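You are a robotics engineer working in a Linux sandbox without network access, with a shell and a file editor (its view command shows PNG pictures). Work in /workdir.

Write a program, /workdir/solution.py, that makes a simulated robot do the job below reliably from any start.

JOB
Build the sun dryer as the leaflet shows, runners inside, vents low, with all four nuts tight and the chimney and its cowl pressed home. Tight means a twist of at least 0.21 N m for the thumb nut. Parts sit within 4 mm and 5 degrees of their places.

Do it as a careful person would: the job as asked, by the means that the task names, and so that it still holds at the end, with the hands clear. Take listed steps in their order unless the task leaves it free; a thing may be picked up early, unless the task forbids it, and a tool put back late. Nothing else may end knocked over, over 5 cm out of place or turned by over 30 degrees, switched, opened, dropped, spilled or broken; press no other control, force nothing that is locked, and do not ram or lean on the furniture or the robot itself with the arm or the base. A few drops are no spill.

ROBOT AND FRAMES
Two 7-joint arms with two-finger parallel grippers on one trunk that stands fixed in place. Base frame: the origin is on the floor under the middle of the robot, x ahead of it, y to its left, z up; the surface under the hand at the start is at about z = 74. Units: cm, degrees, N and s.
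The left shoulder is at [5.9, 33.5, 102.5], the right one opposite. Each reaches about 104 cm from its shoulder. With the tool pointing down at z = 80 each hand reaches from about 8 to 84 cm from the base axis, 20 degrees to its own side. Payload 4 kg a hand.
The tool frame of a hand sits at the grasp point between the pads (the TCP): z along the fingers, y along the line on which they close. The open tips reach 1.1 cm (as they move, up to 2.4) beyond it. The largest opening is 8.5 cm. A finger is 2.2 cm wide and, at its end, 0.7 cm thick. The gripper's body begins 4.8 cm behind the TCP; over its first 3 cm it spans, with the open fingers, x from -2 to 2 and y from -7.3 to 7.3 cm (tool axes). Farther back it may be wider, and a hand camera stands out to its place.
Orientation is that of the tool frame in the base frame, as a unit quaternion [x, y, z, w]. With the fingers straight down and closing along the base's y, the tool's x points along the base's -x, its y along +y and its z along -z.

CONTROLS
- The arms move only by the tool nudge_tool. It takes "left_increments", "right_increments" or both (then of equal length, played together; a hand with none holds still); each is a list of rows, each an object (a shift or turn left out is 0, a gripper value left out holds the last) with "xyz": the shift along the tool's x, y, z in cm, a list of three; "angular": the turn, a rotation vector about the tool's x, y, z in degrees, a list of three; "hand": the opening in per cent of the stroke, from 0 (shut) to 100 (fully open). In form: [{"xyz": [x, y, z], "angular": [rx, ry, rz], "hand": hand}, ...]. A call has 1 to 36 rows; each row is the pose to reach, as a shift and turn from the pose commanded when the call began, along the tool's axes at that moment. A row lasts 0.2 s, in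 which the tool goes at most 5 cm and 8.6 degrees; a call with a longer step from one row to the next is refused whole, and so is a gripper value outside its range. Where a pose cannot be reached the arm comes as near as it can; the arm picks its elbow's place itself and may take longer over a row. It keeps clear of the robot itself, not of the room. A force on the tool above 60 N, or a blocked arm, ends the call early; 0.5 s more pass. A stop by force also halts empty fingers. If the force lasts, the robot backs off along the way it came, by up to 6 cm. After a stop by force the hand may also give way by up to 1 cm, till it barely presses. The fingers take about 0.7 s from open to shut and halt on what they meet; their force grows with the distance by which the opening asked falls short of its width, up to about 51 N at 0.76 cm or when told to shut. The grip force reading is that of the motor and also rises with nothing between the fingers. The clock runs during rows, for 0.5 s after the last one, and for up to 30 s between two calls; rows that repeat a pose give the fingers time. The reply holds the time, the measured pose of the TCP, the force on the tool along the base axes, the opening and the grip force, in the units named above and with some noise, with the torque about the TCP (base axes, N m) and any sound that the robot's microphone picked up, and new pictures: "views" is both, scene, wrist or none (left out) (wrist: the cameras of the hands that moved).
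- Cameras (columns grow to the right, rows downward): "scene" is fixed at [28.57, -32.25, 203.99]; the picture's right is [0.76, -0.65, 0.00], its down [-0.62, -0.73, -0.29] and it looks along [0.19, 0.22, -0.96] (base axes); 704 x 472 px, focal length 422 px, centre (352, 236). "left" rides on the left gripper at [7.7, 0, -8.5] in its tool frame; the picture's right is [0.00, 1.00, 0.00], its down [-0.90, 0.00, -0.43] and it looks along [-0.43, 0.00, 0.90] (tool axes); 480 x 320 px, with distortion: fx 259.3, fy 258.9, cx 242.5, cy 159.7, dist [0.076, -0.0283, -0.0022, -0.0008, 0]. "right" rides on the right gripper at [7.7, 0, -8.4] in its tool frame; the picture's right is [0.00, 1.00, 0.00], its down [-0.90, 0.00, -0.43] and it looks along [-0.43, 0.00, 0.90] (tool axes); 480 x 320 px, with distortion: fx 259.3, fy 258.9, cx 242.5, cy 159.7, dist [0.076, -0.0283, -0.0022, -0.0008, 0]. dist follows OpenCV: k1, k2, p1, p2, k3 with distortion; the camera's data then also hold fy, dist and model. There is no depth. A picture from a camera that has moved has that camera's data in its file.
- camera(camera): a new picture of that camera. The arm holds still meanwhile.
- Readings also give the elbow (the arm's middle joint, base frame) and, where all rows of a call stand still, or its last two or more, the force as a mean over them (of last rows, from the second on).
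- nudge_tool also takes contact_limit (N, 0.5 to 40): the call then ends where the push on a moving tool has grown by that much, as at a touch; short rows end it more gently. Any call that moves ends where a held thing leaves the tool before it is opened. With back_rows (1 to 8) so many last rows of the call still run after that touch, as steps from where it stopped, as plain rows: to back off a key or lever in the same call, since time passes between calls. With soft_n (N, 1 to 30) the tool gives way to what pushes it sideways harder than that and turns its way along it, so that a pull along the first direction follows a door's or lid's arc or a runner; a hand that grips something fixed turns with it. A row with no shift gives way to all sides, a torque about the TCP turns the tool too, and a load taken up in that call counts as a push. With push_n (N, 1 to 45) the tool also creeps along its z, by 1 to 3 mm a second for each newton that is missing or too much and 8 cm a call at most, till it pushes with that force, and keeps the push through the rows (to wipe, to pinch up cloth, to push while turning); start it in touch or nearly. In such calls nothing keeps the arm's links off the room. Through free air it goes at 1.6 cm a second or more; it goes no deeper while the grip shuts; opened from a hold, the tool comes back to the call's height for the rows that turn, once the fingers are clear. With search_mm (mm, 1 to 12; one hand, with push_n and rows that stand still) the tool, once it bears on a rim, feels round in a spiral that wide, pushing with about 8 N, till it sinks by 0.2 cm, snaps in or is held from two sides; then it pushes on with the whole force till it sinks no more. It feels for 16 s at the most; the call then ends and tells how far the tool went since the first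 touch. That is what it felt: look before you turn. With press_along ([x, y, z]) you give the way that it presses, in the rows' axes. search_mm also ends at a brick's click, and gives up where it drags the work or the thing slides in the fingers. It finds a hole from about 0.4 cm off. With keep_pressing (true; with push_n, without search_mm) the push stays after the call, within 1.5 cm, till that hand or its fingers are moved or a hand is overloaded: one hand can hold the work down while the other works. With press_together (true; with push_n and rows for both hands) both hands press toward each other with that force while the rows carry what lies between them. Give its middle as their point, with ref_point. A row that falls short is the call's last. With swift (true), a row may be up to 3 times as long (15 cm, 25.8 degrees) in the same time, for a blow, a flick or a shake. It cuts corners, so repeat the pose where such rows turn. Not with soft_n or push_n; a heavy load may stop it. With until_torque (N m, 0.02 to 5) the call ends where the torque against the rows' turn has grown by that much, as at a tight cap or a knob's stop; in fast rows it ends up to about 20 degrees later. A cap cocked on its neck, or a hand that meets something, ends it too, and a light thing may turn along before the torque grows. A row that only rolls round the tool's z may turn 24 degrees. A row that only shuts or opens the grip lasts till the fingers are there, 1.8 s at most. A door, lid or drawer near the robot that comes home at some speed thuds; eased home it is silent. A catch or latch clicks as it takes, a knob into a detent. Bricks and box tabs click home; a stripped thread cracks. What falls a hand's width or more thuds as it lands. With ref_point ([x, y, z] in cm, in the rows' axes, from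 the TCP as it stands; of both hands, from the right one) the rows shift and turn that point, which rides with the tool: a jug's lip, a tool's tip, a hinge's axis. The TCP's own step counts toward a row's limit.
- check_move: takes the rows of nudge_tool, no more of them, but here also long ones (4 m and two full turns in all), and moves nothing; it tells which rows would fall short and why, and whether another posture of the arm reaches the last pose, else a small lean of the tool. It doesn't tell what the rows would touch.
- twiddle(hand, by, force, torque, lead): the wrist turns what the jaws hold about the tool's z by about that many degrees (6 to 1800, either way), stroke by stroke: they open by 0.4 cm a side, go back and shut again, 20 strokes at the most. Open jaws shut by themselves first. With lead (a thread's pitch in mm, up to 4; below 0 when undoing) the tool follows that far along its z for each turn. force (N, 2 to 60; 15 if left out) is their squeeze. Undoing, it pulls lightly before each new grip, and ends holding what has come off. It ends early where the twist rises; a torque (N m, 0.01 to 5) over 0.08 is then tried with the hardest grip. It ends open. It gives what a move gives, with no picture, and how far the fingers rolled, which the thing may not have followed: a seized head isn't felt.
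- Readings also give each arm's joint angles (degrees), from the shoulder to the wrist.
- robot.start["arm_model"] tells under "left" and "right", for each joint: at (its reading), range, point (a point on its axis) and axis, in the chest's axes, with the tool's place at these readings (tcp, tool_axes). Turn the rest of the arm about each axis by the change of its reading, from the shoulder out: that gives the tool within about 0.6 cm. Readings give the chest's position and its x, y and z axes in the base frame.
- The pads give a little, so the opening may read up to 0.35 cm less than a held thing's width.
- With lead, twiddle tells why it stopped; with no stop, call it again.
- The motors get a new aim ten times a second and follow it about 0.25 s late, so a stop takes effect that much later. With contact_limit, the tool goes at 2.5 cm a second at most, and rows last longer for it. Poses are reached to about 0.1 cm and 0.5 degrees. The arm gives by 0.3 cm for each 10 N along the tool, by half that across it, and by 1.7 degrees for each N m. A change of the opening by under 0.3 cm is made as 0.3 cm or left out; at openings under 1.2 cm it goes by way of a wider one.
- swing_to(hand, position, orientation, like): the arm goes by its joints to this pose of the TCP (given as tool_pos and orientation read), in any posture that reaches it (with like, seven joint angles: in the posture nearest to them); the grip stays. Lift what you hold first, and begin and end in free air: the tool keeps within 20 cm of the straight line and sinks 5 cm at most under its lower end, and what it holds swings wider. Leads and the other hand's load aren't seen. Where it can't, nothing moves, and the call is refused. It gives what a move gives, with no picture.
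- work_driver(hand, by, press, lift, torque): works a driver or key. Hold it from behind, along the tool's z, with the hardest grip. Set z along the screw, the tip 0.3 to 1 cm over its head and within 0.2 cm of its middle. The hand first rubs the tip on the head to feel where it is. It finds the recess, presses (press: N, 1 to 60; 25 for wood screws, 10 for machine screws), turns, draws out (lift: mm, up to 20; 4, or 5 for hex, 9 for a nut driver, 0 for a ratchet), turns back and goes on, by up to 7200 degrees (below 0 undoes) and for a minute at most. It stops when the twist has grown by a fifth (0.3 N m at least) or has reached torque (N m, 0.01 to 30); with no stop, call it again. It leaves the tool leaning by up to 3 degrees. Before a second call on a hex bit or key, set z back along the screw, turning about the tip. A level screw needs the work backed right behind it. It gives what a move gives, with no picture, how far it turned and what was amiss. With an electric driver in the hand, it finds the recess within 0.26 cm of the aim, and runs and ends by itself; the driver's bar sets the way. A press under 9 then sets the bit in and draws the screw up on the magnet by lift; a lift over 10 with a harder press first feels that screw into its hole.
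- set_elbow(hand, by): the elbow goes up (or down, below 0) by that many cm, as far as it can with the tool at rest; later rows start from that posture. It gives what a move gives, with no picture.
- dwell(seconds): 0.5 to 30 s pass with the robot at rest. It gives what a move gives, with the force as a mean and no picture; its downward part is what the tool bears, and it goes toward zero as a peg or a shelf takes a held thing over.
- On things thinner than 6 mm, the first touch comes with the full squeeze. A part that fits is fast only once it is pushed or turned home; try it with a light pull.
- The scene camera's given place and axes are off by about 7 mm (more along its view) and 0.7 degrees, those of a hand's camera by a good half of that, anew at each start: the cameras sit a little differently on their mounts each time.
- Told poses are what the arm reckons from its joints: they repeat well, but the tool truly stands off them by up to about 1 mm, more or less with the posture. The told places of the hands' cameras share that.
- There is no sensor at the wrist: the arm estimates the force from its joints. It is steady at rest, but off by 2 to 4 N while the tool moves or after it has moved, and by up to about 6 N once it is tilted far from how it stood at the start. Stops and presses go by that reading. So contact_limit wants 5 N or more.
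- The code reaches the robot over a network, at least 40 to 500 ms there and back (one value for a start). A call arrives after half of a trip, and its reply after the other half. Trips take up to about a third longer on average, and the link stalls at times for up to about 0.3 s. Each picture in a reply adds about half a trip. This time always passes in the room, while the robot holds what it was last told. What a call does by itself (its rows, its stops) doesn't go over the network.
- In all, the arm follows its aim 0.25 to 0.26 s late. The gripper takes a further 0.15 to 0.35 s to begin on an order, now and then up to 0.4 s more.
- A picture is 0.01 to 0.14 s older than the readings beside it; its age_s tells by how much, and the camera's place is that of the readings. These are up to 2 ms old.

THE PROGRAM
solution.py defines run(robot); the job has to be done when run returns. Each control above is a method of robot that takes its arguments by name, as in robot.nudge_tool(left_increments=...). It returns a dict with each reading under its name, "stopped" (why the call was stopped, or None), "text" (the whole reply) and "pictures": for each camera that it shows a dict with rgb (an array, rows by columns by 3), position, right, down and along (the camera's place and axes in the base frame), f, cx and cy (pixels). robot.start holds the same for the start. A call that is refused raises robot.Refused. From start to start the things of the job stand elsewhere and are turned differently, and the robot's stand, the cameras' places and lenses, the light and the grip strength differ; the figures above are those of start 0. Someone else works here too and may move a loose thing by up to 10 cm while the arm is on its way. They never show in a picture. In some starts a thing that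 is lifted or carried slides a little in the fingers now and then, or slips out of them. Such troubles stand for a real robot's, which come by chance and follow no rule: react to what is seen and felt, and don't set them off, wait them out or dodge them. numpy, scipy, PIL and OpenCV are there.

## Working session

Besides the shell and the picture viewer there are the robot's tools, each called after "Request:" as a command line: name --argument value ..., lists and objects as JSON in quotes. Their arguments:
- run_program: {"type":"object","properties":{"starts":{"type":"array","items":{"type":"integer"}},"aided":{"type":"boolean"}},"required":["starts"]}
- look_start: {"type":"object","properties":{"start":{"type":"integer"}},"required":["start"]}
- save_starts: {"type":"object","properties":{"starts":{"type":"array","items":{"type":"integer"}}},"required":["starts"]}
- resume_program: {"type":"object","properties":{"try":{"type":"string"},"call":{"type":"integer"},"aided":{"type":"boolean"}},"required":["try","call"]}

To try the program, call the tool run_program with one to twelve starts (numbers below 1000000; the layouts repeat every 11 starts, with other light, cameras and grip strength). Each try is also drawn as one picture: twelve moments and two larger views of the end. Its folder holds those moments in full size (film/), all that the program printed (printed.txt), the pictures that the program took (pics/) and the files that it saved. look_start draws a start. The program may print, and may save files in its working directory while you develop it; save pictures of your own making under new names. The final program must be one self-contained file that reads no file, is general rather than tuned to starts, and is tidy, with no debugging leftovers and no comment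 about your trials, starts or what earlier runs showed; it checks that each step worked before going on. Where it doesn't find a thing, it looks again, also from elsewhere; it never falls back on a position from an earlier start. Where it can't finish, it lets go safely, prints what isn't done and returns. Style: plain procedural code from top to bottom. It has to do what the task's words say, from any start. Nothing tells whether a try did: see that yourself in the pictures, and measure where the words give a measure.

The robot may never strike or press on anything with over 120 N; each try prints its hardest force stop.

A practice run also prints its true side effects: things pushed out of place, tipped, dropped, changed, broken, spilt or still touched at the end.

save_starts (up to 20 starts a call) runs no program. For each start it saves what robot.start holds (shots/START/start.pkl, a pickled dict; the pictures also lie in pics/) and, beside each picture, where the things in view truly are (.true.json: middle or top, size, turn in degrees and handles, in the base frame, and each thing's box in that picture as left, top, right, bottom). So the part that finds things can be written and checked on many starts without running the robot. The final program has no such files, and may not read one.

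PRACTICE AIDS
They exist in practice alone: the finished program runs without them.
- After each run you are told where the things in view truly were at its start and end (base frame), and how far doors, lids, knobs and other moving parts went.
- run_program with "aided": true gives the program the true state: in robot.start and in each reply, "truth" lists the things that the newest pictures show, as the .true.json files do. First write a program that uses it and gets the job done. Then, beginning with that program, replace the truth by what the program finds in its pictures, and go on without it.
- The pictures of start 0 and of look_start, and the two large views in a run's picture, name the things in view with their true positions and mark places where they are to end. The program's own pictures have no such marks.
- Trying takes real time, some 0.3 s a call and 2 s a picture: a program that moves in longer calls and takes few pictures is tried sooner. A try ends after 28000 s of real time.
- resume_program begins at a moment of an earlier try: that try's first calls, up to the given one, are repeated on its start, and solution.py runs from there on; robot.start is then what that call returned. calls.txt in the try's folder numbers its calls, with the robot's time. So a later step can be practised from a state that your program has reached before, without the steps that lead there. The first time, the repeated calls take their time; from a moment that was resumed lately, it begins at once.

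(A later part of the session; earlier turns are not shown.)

```bash
cd /workdir; cat dev/src/60_survey.py dev/src/65_grasps.py
```

```text
# ---------------------------------------------------------------- the survey

# Views for the left hand: the point looked at, distance, heading and dip. The right hand has them mirrored.
MIDLINE = -10
VIEWS = (((50, 2), 44, 0, 75), ((72, 16), 44, 0, 65), ((66, 44), 46, 35, 70), ((43, 44), 46, 45, 85), ((34, 14), 46, 30, 90))
BASE_VIEWS = ((34, 110, 88), (32, 190, 80))
STEADY = (0.05, 0.05, 0.05, 0.1, 0.1, 0.1)  # how far a camera may be from where its arm reckons


def virtual_shot(hand, pose):
    """A shot as the hand would take it from this pose, without the picture."""
    tools = {hand: pose, OTHER[hand]: tool_pose(OTHER[hand])}
    return {**S["last shot"][hand], "told": pose @ S["mount"][hand], "tools": tools, "wobble": np.eye(4),
            "widths": {hand: FULL_OPENING, OTHER[hand]: opening_of(OTHER[hand])}}


def insight(shot, thing):
    """A logarithmic measure of how well the shot pins the thing down."""
    points, tangents, _ = visible_edges(shot, thing, S["things"])
    sights = apply(inv(pose_in(shot, thing)), eye_pose(shot)[:3, 3]) - points
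    normals = unit(np.cross(tangents, sights)) * 30 / np.linalg.norm(sights, axis=1, keepdims=True)
    return np.linalg.slogdet(normals.T @ normals + 0.3 * np.eye(3))[1] / 3


def best_views(hand, subjects, target, distances, dips, taken=()):
    """Tool poses from which the hand sees much of the subjects, the best first; unlike the views already taken."""
    views = []
    for distance, dip, yaw in itertools.product(distances, dips, range(0, 360, 30)):
        pose = viewpoint(hand, target, distance, yaw, dip)
        joints, cost = best_posture(hand, pose)
        if joints is None or room_from_other_arm(hand, joints) < 5 or clearance(hand, pose, FULL_OPENING) < 2.5:
            continue
        shot = virtual_shot(hand, pose)
        sight = unit(target - eye_pose(shot)[:3, 3])
        novelty = min([40] + [angle(sight, target - eye_pose(other)[:3, 3]) for other in taken])
        trip = max(apart(pose, tool_pose(hand))[0] / 4, abs(joints[6] - reading(hand, "joint angles")[6]) / 8)
        views.append((np.mean([insight(shot, subject) for subject in subjects]) + novelty / 30 - 0.1 * cost - 0.012 * trip, pose))
    return sorted(views, key=lambda view: -view[0])


def look_at(subjects, target, hands=HANDS, distances=(28, 38), dips=(45, 65, 90), taken=()):
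    """A shot of the subjects by a free hand; None if no hand gets a view."""
    views = [(merit, hand, pose) for hand in hands if not held(hand) for merit, pose in best_views(hand, subjects, target, distances, dips, taken)[:3]]
    for _, hand, pose in sorted(views, key=lambda view: -view[0]):
        try:
            travel(hand, pose, FULL_OPENING, make_way=False)
            return photo(hand)
        except Trouble:
            pass
    return None


def around(point, radius):
    return point[0] - radius, point[0] + radius, point[1] - radius, point[1] + radius


def sweep(hand, views):
    shots = []
    for point, distance, yaw, dip in views:
        try:
            travel(hand, viewpoint(hand, np.r_[point, S["table"]], distance, yaw * MIRROR[hand][1, 1], dip), FULL_OPENING)
            shots.append(photo(hand))
        except Trouble:
            pass
    return shots


def sweep_table(hand):
    return sweep(hand, [((x, MIDLINE + y * MIRROR[hand][1, 1]), *rest) for (x, y), *rest in VIEWS])


def find_base(shots):
    """Finds the base, with its x to the robot's right, and by it how the cameras truly sit on the hands."""
    base = make_thing("base", shift(0, 0, S["table"] + BASE_HEIGHT))
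    for move, _ in matches(shots, [base], [], WORK_AREA, range(-180, 0, 4), 1):
        base["pose"] = move @ base["pose"]
        fit(shots, [([base], (1, 1, 0.03, 0.1, 0.1, 3))], [], (12, 8, 5, 3, 2, 2), STEADY, (0.4, 0.4, 0.4, 1, 1, 1))
    if base.get("seen", 0) < 0.7:
        raise Trouble("the base is not to be seen")
    return base


def standing(kind, y=0.0, z=0.0, lean=0.0):
    return make_thing(kind, shift(0, y, S["table"] + z) @ turn(X, lean))


def kit():
    """The things to be found, as rigid groups, in the order in which they are best searched for."""
    posts = [standing("post", y, 2.6) for y in (-7.8, -2.6, 2.6, 7.8)]
    walls = [standing("end wall", y, 0.8, -3) for y in (5.1, 1.7)] + [standing("vented wall", y, 0.8) for y in (-1.7, -5.1)]
    return ([[standing(kind)] for kind in ("lid", "heat plate", "screen", "screen", "leaflet")] + [posts, walls]
            + [[standing(kind)] for kind in ("nut stand", "block", "nut", "nut", "nut", "nut", "chimney", "cowl", "thermometer")])


def add_rack(row):
    """Adds the rack in which a row of things stands, and measures each of them by itself."""
    along = (row[0]["pose"] - row[-1]["pose"])[:3, 3]
    feet = np.mean([thing["pose"][:3, 3] for thing in row], 0)
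    rack = make_thing(row[0]["kind"].split()[-1] + " rack", frame(np.r_[feet[:2], S["table"]], Z, np.cross(along, Z)))
    for thing in row:
        thing["rack"] = rack
    S["things"].append(rack)


def find(group, shots):
    """Finds a group of things in the shots, or failing that in closer ones, and adds it to what is known."""
    found = locate(shots, group)
    if found and group[0]["kind"] in SMALL_PARTS and group[0]["seen"] < 0.6:
        locate_stray(shots, group[0], around(middle_of(group), 8))
    if len(group) > 1:
        for move, _ in matches(shots, group, S["things"], WORK_AREA, range(0, 360, 6), 1):
            guess = group if found else [{**thing, "pose": move @ thing["pose"]} for thing in group]
            S["things"] += guess
            for _ in range(0 if found and group[0]["certainty"] > 0.9 else 2):
                shots += filter(None, [look_at(guess, middle_of(guess), dips=(55, 70), taken=shots[-1:])])
                found = False
            S["things"] = without(S["things"], guess)
            found = found or locate(shots, group, around(middle_of(guess), 8))
    if found:
        S["things"] += group
        if len(group) > 1:
            add_rack(group)
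            for thing in group:
                measure(shots, thing)
    return found


def survey():
    """Looks the table over with both hands and notes what stands where."""
    S["things"] = [{"kind": "unknown", "shape": shape(box(*WORK_AREA, 0, 17)), "pose": shift(0, 0, S["table"])}]
    shots = []
    for hand in HANDS:
        shots += sweep_table(hand)
        find_table(shots)
        centre = matches(shots, [make_thing("base", shift(0, 0, S["table"] + BASE_HEIGHT))], [], WORK_AREA, range(0, 180, 6), 1)
        shots += sweep(hand, [(move[:2, 3], *view) for move, _ in centre for view in BASE_VIEWS])
    S["things"] = [find_base(shots)]
    S["base"] = S["things"][0]
    S["base"]["placed"] = True
    for group in kit():
        find(group, shots)


def built():
    return [thing for thing in S["things"] if thing.get("placed")]


def find_dryer_again(shots):
    """Looks for the dryer round about where it stood."""
    shots, middle = list(shots), middle_of(built())
    for distances in ((26, 34), (34, 42), (44,)):
        shots += filter(None, [look_at(built(), middle, distances=distances, dips=(50, 65, 85), taken=shots)])
        if len(shots) > 1 and locate(shots, built(), around(middle, 14)):
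            return


def found_at_ease(shots, thing, area):
    """Whether the shots show the thing as it lay, or slid elsewhere in the area, with its rack if it stands in one."""
    rack, before = thing.get("rack"), thing["pose"]
    if measure(shots, thing) > 0.75:
        return True
    thing["pose"] = before
    row = [other for other in S["things"] if rack and other.get("rack") is rack] or [thing]
    poses = [other["pose"] for other in row]
    if locate(shots, row, area) and measure(shots, thing) > 0.75:
        if rack:
            moved = thing["pose"] @ inv(before) @ rack["pose"]
            rack["pose"] = frame(np.r_[moved[:2, 3], S["table"]], Z, moved[:3, 0])
        return True
    for other, pose in zip(row, poses):
        other["pose"] = pose
    return False


def find_again(thing, middle, shots=()):
    """Looks for a thing that has fallen or been moved, round about the middle. Says whether it was found; if not it is forgotten."""
    places = [middle] + [middle + 10 * way for way in EIGHT_WAYS if inside_table(middle + 10 * way) > 0]
    markers = [make_thing("nut", shift(*place[:2], floor_under(place))) for place in places]
    shots, before, closer, found = list(shots), thing["pose"], False, False
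    for _ in range(5):
        subjects = [thing] if closer else [marker for marker in markers if sum(insight(shot, marker) > 0 for shot in shots) < 2] or markers
        shots += filter(None, [look_at(subjects, middle_of(subjects), distances=(30, 40), dips=(50, 65, 85), taken=shots)])
        if len(shots) > 1:
            if found := found_at_ease(shots, thing, around(middle, 18)):
                break
            found = locate_stray(shots, thing, around(middle, 20))
            if found and closer and thing["seen"] > 0.65:
                break
            closer = found
    log('FOUND AGAIN' if found else 'LOST',thing['kind'],len(shots),'%.2f'%thing.get('seen',0),thing['pose'][:3,3],'tip %.0f'%tipped(thing),'stray' in thing)
    if apart(before, thing["pose"])[0] > 1:
        thing["failed"] = []
    if not found:
        S["things"] = without(S["things"], [thing])
    elif not among(thing, S["things"]):
        S["things"].append(thing)
    return found


def search_table(kind):
    """Looks all over the table for a part of this kind, with one hand after the other, then closely round the dryer."""
    shots, thing = [], {**standing(kind), "stray": True}
    for hand in HANDS:
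        if not held(hand):
            shots += sweep_table(hand)
            if shots and find([thing], shots):
                return True
    if shots and locate_stray(shots, thing, WORK_AREA) and find_again(thing, middle_of([thing])):
        return True
    return find_again(thing, middle_of([S["base"]]))


# ---------------------------------------------------------------- choosing grasps

# For each part: the points to grip, the lines along which to close, its width there and how deep the tips may go.
GRIPS = {
    "post": ([(0, 0, 9.2)], [X, Y, -X, -Y], 2.4, (1.5, 0.9)),
    "end wall": ([(x, 0, 9.7) for x in (0, -3, 3)], [Y, -Y], 0.6, (1.6, 1.0, 0.2)),
    "vented wall": ([(x, 0, 9.7) for x in (0, -3, 3)], [Y, -Y], 0.6, (1.6, 1.0, 0.2)),
    "heat plate": ([(0, 0, 1.7)], [Y, -Y], 0.6, (1.15, 0.85, 0.55)),
    "screen": ([(0, y, 1.9) for y in (0, -2, 2)], [X, -X], 1.4, (1.3, 0.9)),
    "lid": ([(0, 0, 2.7)], [Y, -Y], 1.55, (1.15, 0.85, 0.55)),
    "nut": ([(0, 0, 1.05)], EIGHT_WAYS, 2.7, (0.65, 0.4, 0.15)),
    "chimney": ([(0, 0, 4.0), (0, 0, 5.6)], EIGHT_WAYS, 3.2, (1.1, 0.7)),
    "cowl": ([(0, 0, 2.8)], EIGHT_WAYS, 4.8, (1.0, 0.7)),
    "thermometer": ([(0, 0, 2.7)], EIGHT_WAYS, 4.0, (0.5,)),
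}
# More such grips, for a part that lies awkwardly or is handed over: further along it, at a wall's edges, runner or rail.
MAKESHIFTS = {
    "post": [([(0, 0, 5.5), (0, 0, 1.5)], [X, Y, -X, -Y], 2.4, (1.0, 0.5))],
    "chimney": [([(0, 0, 2.0)], EIGHT_WAYS, 3.2, (1.1, 0.7))],
    "end wall": [([(x, 0.7, RUNNER_TOP - 0.5) for x in (0, -4, 4)], [Z, -Z], 1.0, (0.15,))],
    "vented wall": [([(x, 0, 0.75) for x in (0, -4, 4)], [Z, -Z], 1.5, (0.15,))],
}
SPARE = 1.5  # how much wider than a part the fingers open
WALL_LEAN = 5  # walls have play in their rack; leaning them toward the robot brings them within reach
DETOUR = 30  # the cost of a grasp from which a part has to be handed on
STANDOFF = 14  # how far from a thing in the other hand a hand comes to a halt before it closes in

# The tool's pose in the part's frame as the fingers close and once it is lifted, the part's width between them,
# their opening on the way in, the play that this leaves on either side, and a penalty.
Grasp = collections.namedtuple("Grasp", "pose settled width opening play penalty")


def grasps_at(points, lines, width, depths, tilts, penalty):
    for (i, point), line, tilt, (j, depth) in itertools.product(enumerate(points), lines, tilts, enumerate(depths)):
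        ahead = Y if line[2] else -Z
        pose = shift(point) @ turn(line, tilt) @ frame(0 * Z, ahead, np.cross(line, ahead)) @ shift(0, 0, depth - finger_tip(width))
        yield Grasp(pose, pose, width, width + SPARE, SPARE / 2, penalty + 0.5 * (i > 0) + 0.4 * j)


def edge_grasps(kind):
    """Grasps all round a wall. Some are aslant, to get a finger under one that lies flat; it swings into line as it is lifted."""
    half = SHAPES[kind]["bounds"][0, 3]
    rim = [((x, 0, z), inward) for x in (0, 2 - half, half - 2) for z, inward in ((0, Z), (WALL_HEIGHT, -Z))]
    rim += [((x * half, 0, z), -x * X) for x in (-1, 1) for z in (1.7, 6.2, 9.3)]
    for (point, inward), line, (depth, penalty) in itertools.product(rim, (Y, -Y), ((2.2, 1), (1.4, 1.5), (0.8, 3))):
        for tilt, lean in ((0, 0), (-35, 0), (35, 0), (0, -20), (0, 20), (0, -40), (0, 40)):
            axes, slope = turn(Y, tilt) @ frame(0 * Z, inward, np.cross(line, inward)), np.tan(np.radians(lean))
            section, play = 0.62 * np.hypot(1, slope) + depth * abs(slope), 0.35 if lean else SPARE / 2
            pose = shift(point) @ axes @ turn(X, lean) @ shift(0, depth * slope / 2, depth - finger_tip(section))
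            settled = shift(point) @ axes @ shift(0, 0, depth - finger_tip(0.6))
            yield Grasp(pose, settled, 0.6, section + 2 * play, play, penalty + abs(lean) / 15)


@functools.cache
def grasps(kind, makeshift=False):
    """The grasps at which the open fingers do not touch the part: the usual ones, or all."""
    reach = 180 if kind == "nut" else 100 if kind in ("post", "chimney") else 50
    choices = list(grasps_at(*GRIPS[kind], range(-180, 180, 15) if kind == "nut" else range(-reach, reach + 1, 10), 0))
    if makeshift and kind not in FLAT_PARTS:
        choices += edge_grasps(kind) if "wall" in kind else grasps_at(*GRIPS[kind], range(reach + 10, 360 - reach, 20), 0.5)
        for grip_ in MAKESHIFTS.get(kind, ()):
            choices += grasps_at(*grip_, range(-180, 180, 20), 1)
    return [grasp for grasp in choices
            if gap_between(grasp.pose, hand_shape(grasp.opening - 2 * grasp.play + 0.7), np.eye(4), SHAPES[kind]) > 0.2]


def slant(pose):
    return angle(pose[:3, 2], -Z)


def as_taken(thing):
    """The pose that the fingers aim for. In a rack that is the thing set straight, its top staying where it is."""
    pose, top = where(thing), shift(0, 0, WALL_HEIGHT)
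    if "rack" not in thing:
        return pose
    lean = -np.sign(pose[0, 1]) * np.tan(np.radians(WALL_LEAN)) * (thing["kind"] != "post")
    return frame((pose @ top)[:3, 3], Z + lean * pose[:3, 1] * [1, 1, 0], pose[:3, 0]) @ inv(top)


def way_out(thing, pose):
    """The direction from which the tool comes to this pose at the thing."""
    if "rack" in thing:
        return as_taken(thing)[:3, 2]
    return -pose[:3, 2] if thing.get("hand") or abs(pose[2, 1]) > 0.15 or slant(pose) > 56 else Z


def pick_cost(hand, thing, grasp):
    pick = as_taken(thing) @ grasp.pose
    if slant(pick) > 85 or (not thing.get("stray") and (slant(pick) > 56 or abs(pick[2, 1]) > 0.15)):
        return np.inf
    if strain(hand, [shift(3 * way_out(thing, pick) - X) @ pick]) == np.inf:
        return np.inf
    tried = sum(side == hand and apart(other.pose, grasp.pose)[1] < 25 for side, other in thing.get("failed", ()))
    return grasp.penalty + 2 * tried ** 2 + (slant(pick) / 30) ** 2 + strain(hand, [pick, shift(-4, 0, 4) @ pick])


def placings(hand, hold, task, slack=0):
    """The task's targets onto which the hand can lower a thing that it holds so, each as (cost, target, roll of the wrist)."""
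    for target in task["targets"]:
        place = target @ hold
        if -place[2, 2] > np.cos(np.radians(task["steepest"] + slack)) and abs(place[2, 1]) < 0.15:
            cost = (slant(place) / (0.4 * max(task["steepest"], 50))) ** 2 + strain(hand, [place, raised(place, task["rise"])])
            if cost < np.inf:
                yield cost, target, best_posture(hand, place)[0][6]


def crosses(hand, pose):
    """Whether the arm would be in the way of the other one at this pose, even with that one parked."""
    joints, _ = best_posture(OTHER[hand], shift(parking_place(OTHER[hand])) @ DOWN)
    return room_from_other_arm(hand, best_posture(hand, pose)[0], joints) < 4


def room_beside(hand, thing, grasp):
    """The room that the open fingers have as they come round the thing, for a few sideways offsets."""
    pose = as_taken(thing) @ grasp.pose
    for offset in (0, 0.25, -0.25, 0.5, -0.5):
        room = min(clearance(hand, shift(back * way_out(thing, pose)) @ pose @ shift(0, offset, 0), grasp.opening, ignore=[thing])
                   for back in (0, 2))
        yield min(room, grasp.play - abs(offset)), offset
        if room > grasp.play - abs(offset):
            break


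def room_to_take(hand, thing, grasp):
    pose = as_taken(thing) @ grasp.pose
    room = 0 if crosses(hand, pose) else max(room_beside(hand, thing, grasp))[0]
    above = [shift(2 * way_out(thing, pose) + up * Z) @ pose for up in (3, 6, 9, 12) if room > 0.12]
    return min([room] + [clearance(hand, place, grasp.opening, ignore=[thing]) - 0.3 for place in above])


def room_to_place(hand, thing, pose, opening):
    return 0 if crosses(hand, pose) else clearance(hand, pose, opening, ignore=[thing])


def roomiest(options, room_for, least=0.12):
    """The best of the options, which begin with their cost, that has room; little room adds to the cost. None if there is none."""
    best = None
    for cost, *option in sorted(options, key=lambda option: option[0]):
        if cost >= (best[0] if best else np.inf):
            break
        room = room_for(*option)
        if room > least and (not best or cost + 4 * max(0, 0.6 - room) < best[0]):
            best = cost + 4 * max(0, 0.6 - room), *option
    return best


def transfer(thing, task):
    """The best way for one hand to take the thing and to place it, as (cost, hand, grasp, target)."""
    options, rooms = [], {}
    for hand, grasp in itertools.product(HANDS, grasps(thing["kind"], "stray" in thing)):
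        if (cost := pick_cost(hand, thing, grasp)) < np.inf:
            roll = best_posture(hand, as_taken(thing) @ grasp.pose)[0][6]
            cost += abs(roll - reading(hand, "joint angles")[6]) / 300
            options += [(cost + more + abs(last - roll) / 300, hand, grasp, target)
                        for more, target, last in placings(hand, grasp.settled, task)]

    def room(hand, grasp, target):
        take, place = (hand, id(grasp)), (hand, *(target @ grasp.settled).round(2).flat)
        if take not in rooms:
            rooms[take] = room_to_take(hand, thing, grasp)
        if place not in rooms and rooms[take] > 0.12:
            rooms[place] = room_to_place(hand, thing, target @ grasp.settled, grasp.width + SPARE)
        return min(rooms[take], rooms.get(place, 0))
    return roomiest(options, room)


def placing(hand, thing, hold, width, task, slack=0):
    """The best target for a thing that the hand holds so, as (cost, target)."""
    options = [(cost + abs(roll - reading(hand, "joint angles")[6]) / 300, target) for cost, target, roll in placings(hand, hold, task, slack)]
    return roomiest(options, lambda target: room_to_place(hand, thing, target @ hold, width + SPARE), 0.12 - slack / 100)


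def meeting(thing, giver, hold, width, grasp):
    """The best pose in the air at which the other hand can take a thing that is held so, as (cost, pose)."""
    across = frame((hold + grasp.pose)[:3, 3] / 2, (hold - grasp.pose)[:3, 2], hold[:3, 0] + 0.3 * hold[:3, 1])
    taker, options = OTHER[giver], []
    for y, height, yaw, spin_ in itertools.product((0, 12), (18, 24, 30, 36), (0, -25, 25), range(0, 360, 30)):
        pose = shift(42, y, S["table"] + height) @ turn(Z, yaw) @ turn(X, 90 * MIRROR[giver][1, 1]) @ turn(Z, spin_) @ inv(across)
        cost = strain(giver, [pose @ hold, pose @ hold @ shift(0, 0, -STANDOFF)])
        cost += cost < np.inf and strain(taker, [pose @ grasp.pose, pose @ grasp.pose @ shift(0, 0, -STANDOFF)])
        options.append((cost + height / 6 if cost < 4 else np.inf, pose))

    def room(pose):
        gaps = [room_from_other_arm(giver, best_posture(giver, pose @ hold)[0], best_posture(taker, pose @ grasp.pose @ shift(0, 0, -STANDOFF))[0])]
        gaps += [clearance(hand, pose @ end @ shift(0, 0, -back), FULL_OPENING, load, [thing]) - 2 for back in (0, STANDOFF) if gaps[0] > 0.5
                 for hand, end, load in ((giver, hold, (inv(hold), thing["shape"])), (taker, grasp.pose, None))]
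        return min(gaps)
    return roomiest(options, room, 0.5)


def takeovers(thing, task):
    """The grasps with which a hand may take the thing over, as (cost, hand, grasp); dear if it cannot be placed with them."""
    options = []
    for hand, grasp in itertools.product(HANDS, grasps(thing["kind"], True)):
        if grasp.play == SPARE / 2 and (grasp.width == GRIPS[thing["kind"]][2]):
            options.append((grasp.penalty + (placing(hand, thing, grasp.pose, grasp.width, task) or [DETOUR])[0], hand, grasp))
    return options


def exchange(thing, giver, hold, width, takes):
    """The best way to hand over a thing that is held so, as (cost, hand, grasp)."""
    def room(taker, grasp):
        gap = 99
        for given, taken in ((0, 0), (0, 2), (0, 5), (2, 0), (5, 0)):
            gap = min(gap, *(gap_between(hold @ shift(0, 0, -given), hand_shape(opening), grasp.pose @ shift(0, 0, -taken), hand_shape(grasp.opening))
                             for opening in (width, width + SPARE)))
            if gap < 0.2:
                return 0
        if any(grasp is other for cost, hand, other in takes if hand == taker and cost >= DETOUR):
            if not exchange(thing, taker, grasp.pose, grasp.width, [take for take in takes if take[0] < DETOUR]):
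                return 0
        return gap / 2 * bool(meeting(thing, giver, hold, width, grasp))
    return roomiest([take for take in takes if take[1] != giver and angle(take[2].pose[:3, 2], hold[:3, 2]) > 65], room, 0.1)


def pick_to_hand_over(thing, task):
    """The best way to take the thing so that the other hand can take it over, as (cost, hand, grasp)."""
    takes = takeovers(thing, task)
    picks = [(pick_cost(hand, thing, grasp), hand, grasp) for hand in HANDS for grasp in grasps(thing["kind"], True)]
    for choices in ([take for take in takes if take[0] < DETOUR], takes):
        def room(hand, grasp):
            gap = room_to_take(hand, thing, grasp)
            return gap > 0.12 and gap * bool(exchange(thing, hand, grasp.settled, grasp.width, choices))
        if best := roomiest(picks, room):
            return best
    return None
```

```bash
cd /workdir; cat dev/src/70_handling.py dev/src/75_placing.py dev/src/80_steps.py
```

```text
# ---------------------------------------------------------------- taking and handing over

IN_FINGERS = (0.3, 0.02, 0.3, 0.15, 2, 0.15)  # how far a thing may be from where it was gripped


def look_before_grasp(hand, thing, grasp):
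    """Hovers at the grasp and takes a shot."""
    pick = as_taken(thing) @ grasp.pose
    behind = shift(3.4 * way_out(thing, pick)) @ pick
    hover, _ = overhead(hand, behind, behind[2, 3] + (8.6 if thing["kind"] in FLAT_PARTS else 3.6), None)
    if hover is None:
        raise Trouble(f"the {thing['kind']} is out of reach")
    roomy = (width for width in (FULL_OPENING, 6.5) if all(clearance(hand, raised(hover, up), width) > 1.5 for up in (0, 4, 8)))
    travel(hand, hover, next(roomy, grasp.opening))
    return photo(hand)


def grip(hand, thing, grasp):
    """Closes the fingers on the thing, which has just been measured."""
    aim = as_taken(thing) @ grasp.pose
    goal, back = shift((where(thing) - as_taken(thing))[:3, 3] * [1, 1, 0]) @ aim, way_out(thing, aim)
    down = aim @ shift(0, max(room_beside(hand, thing, grasp))[1], 0)
    move(hand, shift(3.4 * back) @ down, step=1.5, width=grasp.opening)
    if move(hand, down, step=0.45, contact_limit=9) and apart(tool_pose(hand), down)[0] > 0.4:
        move(hand, shift(4 * back) @ tool_pose(hand))
        raise Trouble(f"the fingers met something on their way to the {thing['kind']}")
    if apart(tool_pose(hand), goal)[0] > 0.12:
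        move(hand, goal, step=0.3)
    off = inv(tool_pose(hand)) @ goal
    gripped = set_opening(hand, 0)
    if not grasp.width - 0.4 < gripped < grasp.opening - 2 * grasp.play + 0.3:
        set_opening(hand, grasp.opening)
        move(hand, shift(4 * back) @ tool_pose(hand))
        raise Trouble(f"the fingers closed to {gripped} cm on the {thing['kind']}")
    thing.update(hand=hand, pose=twist(untwist(off) * [1, 0, 1, 0, 1, 0]) @ inv(grasp.settled), width=grasp.width, watched=[])


def draw_rack_nearer(wall):
    """If the other walls are hard to reach, slides and turns their rack a little by the wall that is held."""
    rack, hand = wall["rack"], wall["hand"]
    load = [thing for thing in S["things"] if thing.get("rack") is rack and thing is not wall] + [rack]
    if len(load) < 2 or rack.get("drawn"):
        return
    centre, choices = rack["pose"][:3, 3], []
    for pull, yaw in itertools.product((0, 1.5, 3), range(-20, 21, 5)):
        moves = [shift(centre - share * pull * X) @ turn(Z, share * yaw) @ shift(-centre) for share in (0.5, 1)]
        last = {**load[-2], "pose": shift(0.7, 0, 0) @ moves[1] @ load[-2]["pose"]}
        cost = min(pick_cost(side, last, grasp) for side in HANDS for grasp in grasps(last["kind"]))
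        cost += (pull > 0 or yaw != 0) * (2 + pull / 4 + abs(yaw) / 20) + 0.2 * strain(hand, [step @ tool_pose(hand) for step in moves])
        choices.append((cost, moves))
    for cost, moves in sorted(choices, key=lambda choice: choice[0]):
        if cost == np.inf or np.allclose(moves[1], np.eye(4)):
            return
        if all(gap_between(step @ where(a), a["shape"], where(b), b["shape"]) > 0.8
               for step in moves for a in load + [wall] for b in without(S["things"], load + [wall])):
            before = tool_pose(hand)
            move(hand, moves[1] @ before, step=0.25, degrees=1.2, contact_limit=15)
            for thing in load:
                thing.update(pose=tool_pose(hand) @ inv(before) @ thing["pose"], drawn=True)
            return


def lift(thing, floor):
    """Lifts a thing that has been gripped clear of the height at which it lay."""
    racked = "rack" in thing
    if racked and thing["kind"] != "post":
        draw_rack_nearer(thing)
    thing["taken from"] = where(thing), thing.pop("rack", None)
    rise = 3.6 * where(thing)[:3, 2] if racked else (3.6 + max(0, floor - lowest_point(thing))) * Z
    move(thing["hand"], shift(rise) @ tool_pose(thing["hand"]), step=0.9)
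    check_grip(thing)


def still_held(thing):
    return opening_of(thing["hand"]) > thing["width"] - 0.35


def check_grip(thing):
    if not still_held(thing):
        raise Trouble(f"the {thing['kind']} has left the fingers")


def pick_up(thing, hand, grasp):
    """Measures the thing from close by and, if it is where it was taken to be, grips and lifts it."""
    thing["failed"] = thing.get("failed", []) + [(hand, grasp)]
    shots, expected = [look_before_grasp(hand, thing, grasp)], thing["pose"]
    measure(shots, thing)
    log('pre-grasp',thing['kind'],'%.2f'%thing['seen'],thing['shown'],untwist(inv(expected)@thing['pose'])*K6)
    if thing["seen"] < (0.8 if "wall" in thing["kind"] else 0.65):
        thing["pose"] = expected
        shots += filter(None, [look_at([thing], middle_of([thing]), [hand], (22, 30), (45, 60), shots)])
        measure(shots, thing)
        log('second look %.2f'%thing['seen'],thing['shown'],untwist(inv(expected)@thing['pose'])*K6)
        if thing["seen"] < 0.6:
            thing["pose"] = expected
            find_again(thing, middle_of([thing]), shots)
            raise Trouble(f"the {thing['kind']} was not where it had been")
        look_before_grasp(hand, thing, grasp)
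    if pick_cost(hand, thing, grasp) == np.inf or apart(thing["pose"], expected)[1] > 45:
        raise Trouble(f"the {thing['kind']} has to be taken in another way")
    floor = lowest_point(thing)
    grip(hand, thing, grasp)
    thing["failed"].pop()
    lift(thing, floor)


def follow_slide(shots, thing):
    """Finds how the thing sits in the fingers, even if it has slid or turned in them; a stray wall may also be the other way round."""
    pads = shift(0, 0, finger_tip(thing["width"]) - 1)
    others = without(S["things"], [thing])
    middle = shift(0, 0, WALL_HEIGHT / 2)
    flips = [0 * X, X, Y, Z] if "stray" in thing and "wall" in thing["kind"] else [0 * X]
    trials = []
    for pitch, x, z in itertools.product(sorted(range(-42, 43, 7), key=abs), (0, -0.8, 0.8), (0, 0.8, -0.8)):
        for flip in flips:
            pose = shift(x, 0, z) @ pads @ turn(Y, pitch) @ inv(pads) @ thing["pose"] @ middle @ turn(flip, 180) @ inv(middle)
            trials.append({**thing, "pose": pose})
            fit(shots, [([trials[-1]], IN_FINGERS)], others, (10, 7, 4, 3, 2, 1.5))
        if trials[0]["seen"] > 0.75 or (abs(pitch) > 7 and max(trial["seen"] for trial in trials) > 0.7):
            break
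    thing.update(max(trials, key=lambda trial: merit(trial) + 6 * (trial is trials[0])))


def hand_over(thing, task):
    """Passes the thing to the other hand in the air, for a grasp that is of more use."""
    giver, taker, hold = thing["hand"], OTHER[thing["hand"]], inv(thing["pose"])
    way = exchange(thing, giver, hold, thing["width"], takeovers(thing, task))
    if not way:
        raise Trouble(f"the {thing['kind']} cannot be handed over")
    grasp = way[2]
    log('HANDOVER',thing['kind'],giver,'%.1f'%way[0],angle(hold[:3,2],grasp.pose[:3,2]))
    if not parked(taker):
        park(taker)
    travel(giver, meeting(thing, giver, hold, thing["width"], grasp)[1] @ hold)
    check_grip(thing)
    if thing["kind"] not in SMALL_PARTS:
        follow_slide([photo(giver), *filter(None, [look_at([thing], middle_of([thing]), [taker], dips=(0, 25, 50))])], thing)
        log('shown %.2f'%thing['seen'],untwist(thing['pose']@hold)*K6)
        if apart(inv(thing["pose"]), hold)[0] > 1.5 or apart(inv(thing["pose"]), hold)[1] > 12:
            return
    travel(taker, where(thing) @ grasp.pose @ shift(0, 0, -STANDOFF), FULL_OPENING, make_way=False)
    shots, before = [photo(taker)], thing["pose"]
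    fit(shots, [([thing], (0.3, 0.3, 0.3, 0.5, 1.5, 0.5))], S["things"], (9, 7, 5, 3, 2, 1.5))
    log('offered %.2f'%thing['seen'],thing['shown'],untwist(thing['pose']@inv(before))*K6)
    check_grip(thing)
    width = thing["width"]
    try:
        grip(taker, thing, grasp)
    except Trouble:
        move(taker, tool_pose(taker) @ shift(0, 0, -STANDOFF))
        raise
    set_opening(giver, width + SPARE)
    move(giver, tool_pose(giver) @ shift(0, 0, -4), step=1.0)
    move(giver, tool_pose(giver) @ shift(0, 0, 4 - STANDOFF))
    check_grip(thing)
    park(giver)


def withdraw(hand, width):
    set_opening(hand, width)
    move(hand, shift(-2 * tool_pose(hand)[:3, 2] + 3 * Z) @ tool_pose(hand), step=1.5)


def let_go(thing):
    hand = thing["hand"]
    thing.update(pose=where(thing), hand=None)
    withdraw(hand, thing["width"] + SPARE)


# ---------------------------------------------------------------- placing

HOVER = 3.0  # how far over its entry a part is held to be measured
DRYER = (0.1, 0.1, 0.04, 0.05, 0.05, 0.3)
SEATED = 0.25  # how far above its place a part may end
PROUD = {"nut": 0.55, "chimney": 0.2, "cowl": 0.15}  # how far above it these rest till they are turned or pressed home
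NUT_TORQUE, NUT_TIGHT, THREAD_PITCH, PRESS_FORCE = 0.4, 0.28, 0.1, 45


def measure_dryer(shots, groups):
    """Measures where the dryer stands, as the first shot's hand reckons it, together with other groups of things."""
    fit(shots, [(built(), DRYER)] + groups, S["things"], (8, 6, 4, 3, 2, 1.5), (0.1, 0.1, 0.1, 0.2, 0.2, 0.2))
    if share_seen(built()) < 0.4:
        log('dryer seen',share_seen(built()))
        find_dryer_again(shots)
        raise Trouble("the dryer was not where it had been")


def measure_in_hand(thing, host, target):
    """Measures how the thing sits in the fingers and where the dryer stands, with the other hand looking on."""
    hand = thing["hand"]
    shots = [photo(hand)]
    if thing["kind"] != "nut":
        middle = (middle_of([thing]) + target[:3, 3]) / 2
        shots += filter(None, [look_at([thing, host], middle, [OTHER[hand]], dips=(25, 40, 55), taken=thing["watched"])])
        thing["watched"] += shots[1:]
    check_grip(thing)
    inner = [part for part in built() if part["kind"] in ("heat plate", "screen")]
    for shot in shots:
        shot["disregard"] = built() if shot is shots[0] and len(shots) > 1 and thing["kind"] in FLAT_PARTS else inner
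    expected = thing["pose"]
    log('' if (before:=(thing["pose"], host["pose"])) else '',end='')
    follow_slide(shots, thing)
    measure_dryer(shots, [([thing], IN_FINGERS)] + [([host], (0.05, 0.05, 0.03, 0.3, 0.3, 0.2))] * (host is not S["base"]))
    log('in hand',len(shots),'%.2f'%thing['seen'],thing['shown'],untwist(thing['pose']@inv(before[0]))*K6,'host %.2f all %.2f'%(host['seen'],share_seen(built())),untwist(inv(before[1])@host['pose'])*K6)
    if thing["seen"] < 0.45 and thing["shown"] > 40:
        raise Trouble(f"it is not to be seen how the {thing['kind']} sits in the fingers")
    if apart(thing["pose"], expected)[1] > 12:
        raise Trouble(f"the {thing['kind']} has turned in the fingers")


def has_swung(thing):
    """Whether a large part has caught and turned in the fingers, as the other hand sees it. It will then keep off that end."""
    if thing["kind"] in ("post", *SMALL_PARTS) or not thing["watched"]:
        return False
    shot, before, upright = photo(OTHER[thing["hand"]]), thing["pose"], where(thing)[:3, 2]
    shot["wobble"] = thing["watched"][-1]["wobble"]
    follow_slide([shot], thing)
    log('peek %.2f'%thing['seen'],untwist(thing['pose']@inv(before))*K6)
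    if thing["seen"] < 0.5 or apart(thing["pose"], before)[1] < 1.4:
        thing["pose"] = before
        return False
    thing["aside"] = shift(0.1 * unit((where(thing)[:3, 2] - upright) * [1, 1, 0])) @ thing.get("aside", np.eye(4))
    return True


def height_over(thing, target):
    return (where(thing) - target)[2, 3]


def press(hand, force, rows=2, **options):
    down = tool_pose(hand)[:3, :3].T @ -Z
    return command("nudge_tool", **{hand + "_increments": [{}] * rows}, push_n=force, press_along=down.tolist(), **options)


def lower(thing, target, entry):
    """Lowers the thing into its place; a small one feels for the way in if it catches."""
    hand = thing["hand"]
    goal = thing.get("aside", np.eye(4)) @ target @ inv(thing["pose"])
    caught = move(hand, raised(goal, entry + 0.5), step=0.5, contact_limit=9)
    caught = caught or move(hand, raised(goal, max(entry - 1.3, 0.1)), step=0.2, contact_limit=7) or has_swung(thing)
    if not caught and move(hand, raised(goal, -0.1), step=0.5, contact_limit=9) and height_over(thing, target) > 1:
        move(hand, raised(goal, -0.1), step=0.3, contact_limit=7)
    check_grip(thing)
    log('lowered',caught,untwist(inv(target)@where(thing))*K6)
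    if height_over(thing, target) > SEATED and thing["kind"] in ("post", *SMALL_PARTS):
        press(hand, 14, search_mm=3)
        log('searched',untwist(inv(target)@where(thing))*K6)
    if height_over(thing, target) > SEATED:
        move(hand, raised(tool_pose(hand), entry + HOVER - height_over(thing, target)), step=1.0)
        raise Trouble(f"the {thing['kind']} did not go in")


def confirm(thing, target, hand):
    """Checks in a picture or two that the thing, let go, sits in its place; it then counts as built in."""
    shots, leeway = [photo(hand)], (0.35, 0.35, 0.65 if thing["kind"] in FLAT_PARTS else 0.35)
    for _ in range(2):
        thing["pose"] = target @ turn(Z, heading(inv(target) @ thing["pose"]))
        fit(shots, [([thing], (0.2, 0.2, 0.2, 1, 1, 2))], S["things"], (6, 4, 3, 2, 1.5))
        log('placed %.2f'%thing['seen'],thing['shown'],untwist(inv(target)@where(thing))*K6)
        if thing["seen"] > 0.5 and (np.abs(thing["pose"] - target)[:3, 3] < leeway).all() and tipped(thing) < 3:
            thing.update(placed=True, pose=frame(np.r_[thing["pose"][:2, 3], target[2, 3]], Z, thing["pose"][:3, 0]))
            return
        shots += filter(None, [look_at([thing], middle_of([thing]), [hand], (22, 30), (45, 60), shots)])
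    thing["stray"] = True
    raise Trouble(f"the {thing['kind']} does not sit right")


def reach_down(point, width):
    """Brings the better placed hand, fingers down, to where its finger tips are at the point. Gives that hand."""
    options = []
    for hand, yaw in itertools.product(HANDS, range(0, 360, 30)):
        pose = shift(point + finger_tip(width) * Z) @ turn(Z, yaw) @ DOWN
        cost = strain(hand, [pose, raised(pose, -3)])
        if cost < np.inf and not crosses(hand, pose):
            roll = best_posture(hand, pose)[0][6] - reading(hand, "joint angles")[6]
            options.append((cost + apart(pose, tool_pose(hand))[0] / 20 + abs(roll) / 90, hand, pose))
    if not options:
        raise Trouble("the place is out of reach from above")
    _, hand, pose = min(options, key=lambda option: option[0])
    if not parked(OTHER[hand]):
        park(OTHER[hand])
    travel(hand, pose, width)
    return hand


def twist_borne(hand):
    """Grips hard, turns on a little and gives the twist that this takes."""
    idle = command("dwell", seconds=0.5)[hand + "_wrist_torque"][2]
    set_opening(hand, 0)
    return command("nudge_tool", **{hand + "_increments": [{"angular": [0, 0, 3]}] * 4})[hand + "_wrist_torque"][2] - idle


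def spin_nut(hand, nut, degrees):
    """Turns the nut by up to so many degrees and keeps count of them. Gives the reason if it stopped early."""
    sign = int(np.sign(degrees))
    reply = command("twiddle", hand=hand, by=degrees, lead=10 * sign * THREAD_PITCH, torque=NUT_TORQUE if sign > 0 else 2 * NUT_TORQUE)
    nut["turned"] = nut.get("turned", 0) + sign * abs(reply["fingers rolled"])
    return reply["stopped"]


def tighten(nut):
    """Turns a nut that has been set on its stud, from straight above, till it bears the twist."""
    width = GRIPS["nut"][2]
    hand = reach_down(nut["pose"][:3, 3] + 4 * Z, width + SPARE)
    measure_dryer([photo(hand)], [([nut], (0.1, 0.1, 0.1, 0.1, 0.1, 20))])
    log('nut seen %.2f'%nut['seen'],nut['pose'][:3,3])
    goal = frame(nut["pose"][:3, 3] + (0.45 + finger_tip(width)) * Z, -Z, tool_pose(hand)[:3, 0])
    if move(hand, goal, step=0.45, contact_limit=9):
        withdraw(hand, width + SPARE)
        raise Trouble("the fingers met something on their way to the nut")
    for _ in range(6):
        stopped = spin_nut(hand, nut, 1080)
        if opening_of(hand) < width - 0.5:
            nut.update(placed=False, turned=0)
            break
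        if stopped and twist_borne(hand) > NUT_TIGHT:
            if nut["turned"] > 0.6 * 360 * nut["proud"] / THREAD_PITCH:
                nut["pose"] = raised(frame(nut["pose"][:3, 3], Z, tool_pose(hand)[:3, 0]), -nut.pop("proud"))
                break
            spin_nut(hand, nut, -360)  # it bound too early, so it sits askew on the thread
    withdraw(hand, width + SPARE)
    if "proud" in nut:
        raise Trouble("the nut did not come tight")


def press_home(thing):
    """Presses on a push fit from above, with a finger on either side of its middle, till it is heard to snap in."""
    if "snap" not in S["heard"]:
        top = apply(thing["pose"], thing["shape"]["points"])[:, 2].max()
        hand = reach_down(np.r_[thing["pose"][:2, 3], top + 2.5], 2.1)
        above = tool_pose(hand)
        if not move(hand, raised(above, -4.5), step=0.3, contact_limit=6):
            thing["placed"] = False
        elif "snap" not in S["heard"]:
            press(hand, PRESS_FORCE, rows=8)
        follow(hand, [above, raised(above, 3)])
    if "snap" not in S["heard"]:
        raise Trouble(f"the {thing['kind']} did not snap in")
    thing["pose"] = raised(thing["pose"], -thing.pop("proud"))


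# ---------------------------------------------------------------- the job

def corner_places(z):
    return [shift(SOCKET_X * x, SOCKET_Y * y, z) @ turn(Z, 90 * i) for i, (x, y) in enumerate(CORNERS)]


# The leaflet's steps: the part, what takes it, its places on that, and how far it goes in.
STEPS = (
    ("post", "base", corner_places(0), TENON),
    ("end wall", "base", [shift(SOCKET_X * x, 0, 0) @ turn(Z, 90 * x) for x in (1, -1)], WALL_HEIGHT),
    ("vented wall", "base", [shift(0, SOCKET_Y * y, 0) for y in (1, -1)], WALL_HEIGHT),
    ("heat plate", "base", [np.eye(4)], WALL_HEIGHT),
    ("screen", "base", [shift(0, 0, RUNNER_TOP)], WALL_HEIGHT - RUNNER_TOP),
    ("screen", "base", [shift(0, 0, RUNNER_TOP + SCREEN_HEIGHT)], WALL_HEIGHT - RUNNER_TOP - SCREEN_HEIGHT),
    ("lid", "base", [shift(0, 0, WALL_HEIGHT)], STUD),
    ("nut", "base", corner_places(WALL_HEIGHT + LID_THICKNESS), STUD - LID_THICKNESS),
    ("chimney", "lid", [shift(LID_HOLES, 0, LID_THICKNESS)], SPIGOT),
    ("thermometer", "lid", [shift(-LID_HOLES, 0, LID_THICKNESS - STEM)], STEM),
    ("cowl", "chimney", [shift(0, 0, CHIMNEY_HEIGHT - PLUG)], PLUG),
)
REPEATS = {"post": 360, "end wall": 360, "vented wall": 180, "heat plate": 180, "screen": 180, "lid": 360}  # the rest are round
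STEEPEST = {"post": 95, "nut": 32, "chimney": 95, "cowl": 22, "thermometer": 32}  # how far the hand may lean as it puts these in
TRIES = 6


def loose(kind):
    return [thing for thing in S["things"] if thing["kind"] == kind and not thing.get("placed")]


def fetch(kind, task):
    """Gets a part of this kind into a hand, if possible in such a way that it can go straight to its place."""
    if not loose(kind) and not search_table(kind):
        raise Trouble(f"no {kind} is to be found")
    parts = [part for part in loose(kind) if "stray" in part] or loose(kind)[:1 if "wall" in kind else None]
    for plan in (transfer, pick_to_hand_over):
        if ways := [(way, part) for part in parts if (way := plan(part, task))]:
            way, thing = min(ways, key=lambda choice: choice[0][0])
            log('PLAN',kind,plan.__name__,way[1],'%.1f slant %.0f'%(way[0],slant(as_taken(thing)@way[2].pose)),way[2][2:])
            pick_up(thing, *way[1:3])
            return thing
    find_again(parts[0], middle_of(parts[:1]))
    raise Trouble(f"there is no way to take the {kind} to its place")


def install(kind, host, places, entry):
    """Puts a part of this kind into one of the places."""
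    proud = PROUD.get(kind, 0)
    task = {"targets": [host["pose"] @ raised(place, proud) @ turn(Z, yaw) for place in places for yaw in range(0, 360, REPEATS.get(kind, 45))],
            "rise": entry + HOVER, "steepest": STEEPEST.get(kind, 55)}
    thing = next((part for part in loose(kind) if part.get("hand")), None) or fetch(kind, task)
    for _ in range(4):
        if way := placing(thing["hand"], thing, inv(thing["pose"]), thing["width"], task, slack=10):
            break
        hand_over(thing, task)
    else:
        raise Trouble(f"the {kind} cannot be brought into a grasp that serves")
    hand, place = thing["hand"], inv(host["pose"]) @ way[1]
    travel(hand, raised(way[1] @ inv(thing["pose"]), entry - proud + HOVER))
    measure_in_hand(thing, host, way[1])
    S["heard"] = ""
    lower(thing, host["pose"] @ place, entry - proud)
    let_go(thing)
    confirm(thing, host["pose"] @ place, hand)
    if proud:
        thing["proud"] = proud


def take_stock():
    """Looks for a thing that has left the fingers, round about where that happened."""
    for hand in HANDS:
        thing = held(hand)
        if thing and not still_held(thing):
            middle, (old_pose, rack) = middle_of([thing]), thing["taken from"]
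            thing.update(hand=None, pose=old_pose, **({"rack": rack} if rack else {}))
            find_again(thing, middle)


def vacant(kind, host, places):
    taken = [thing["pose"] for thing in built() if thing["kind"] == kind and "proud" not in thing]
    return [place for place in places if all(apart(host["pose"] @ place, pose)[0] > 1.5 for pose in taken)]


def advance(kind, host, places, entry):
    """Turns or presses home the part that was put in last, if it needs that; else puts in the next one."""
    take_stock()
    unfinished = [thing for thing in built() if "proud" in thing]
    if not unfinished:
        install(kind, host, vacant(kind, host, places), entry)
    elif kind == "nut":
        tighten(unfinished[0])
    else:
        press_home(unfinished[0])


def build(steps):
    """Does the steps in their order, as far as it can. Gives the parts that are not built in."""
    for number, (kind, host_kind, places, entry) in enumerate(steps):
        host, failures = next(thing for thing in built() if thing["kind"] == host_kind), 0
        while vacant(kind, host, places):
            try:
                advance(kind, host, places, entry)
            except Trouble as trouble:
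                print(trouble)
                log('TROUBLE',trouble)
                failures += 1
                if failures == TRIES + len(places):
                    return [kind] * len(vacant(kind, host, places)) + [later[0] for later in steps[number + 1:] for _ in later[2]]
        log('STEP DONE',kind); checkpoint(str(number+len(STEPS)-len(steps)+1))
    return []


def set_down(thing):
    """Sets down a thing that is held, where it came from or else where there is room."""
    hand, level = thing["hand"], raised(where(thing), S["table"] - lowest_point(thing))
    load, places = (thing["pose"], thing["shape"]), [(0, thing["taken from"][0])]
    places += [(20, shift(np.r_[x, y, 0] - level[:3, 3] * [1, 1, 0]) @ level) for x in range(32, 75, 6) for y in range(-60, 45, 6)]
    options = [(cost + strain(hand, [place @ inv(thing["pose"])]), raised(place, 4) @ inv(thing["pose"])) for cost, place in places]
    if way := roomiest(options, lambda pose: not crosses(hand, pose) and clearance(hand, pose, thing["width"] + SPARE, load) - 0.2):
        travel(hand, way[1])
        move(hand, raised(way[1], -4), step=0.4, contact_limit=7)
        let_go(thing)


def put_away(hand):
    """Empties the hand and takes it clear of everything."""
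    try:
        if held(hand) and still_held(held(hand)):
            set_down(held(hand))
        park(hand)
    except Trouble as trouble:
        print(trouble)


def run(robot):
    begin(robot)
    missing = [step[0] for step in STEPS for _ in step[2]]
    for _ in range(2):
        try:
            survey()
        except Trouble as trouble:
            print(trouble)
        else:
            log('SURVEY DONE'); inventory(); checkpoint('0')
            missing = build(STEPS)
            break
    for hand in HANDS:
        put_away(hand)
    print("Not built in: " + ", ".join(missing) if missing else "The sun dryer is built.")
```

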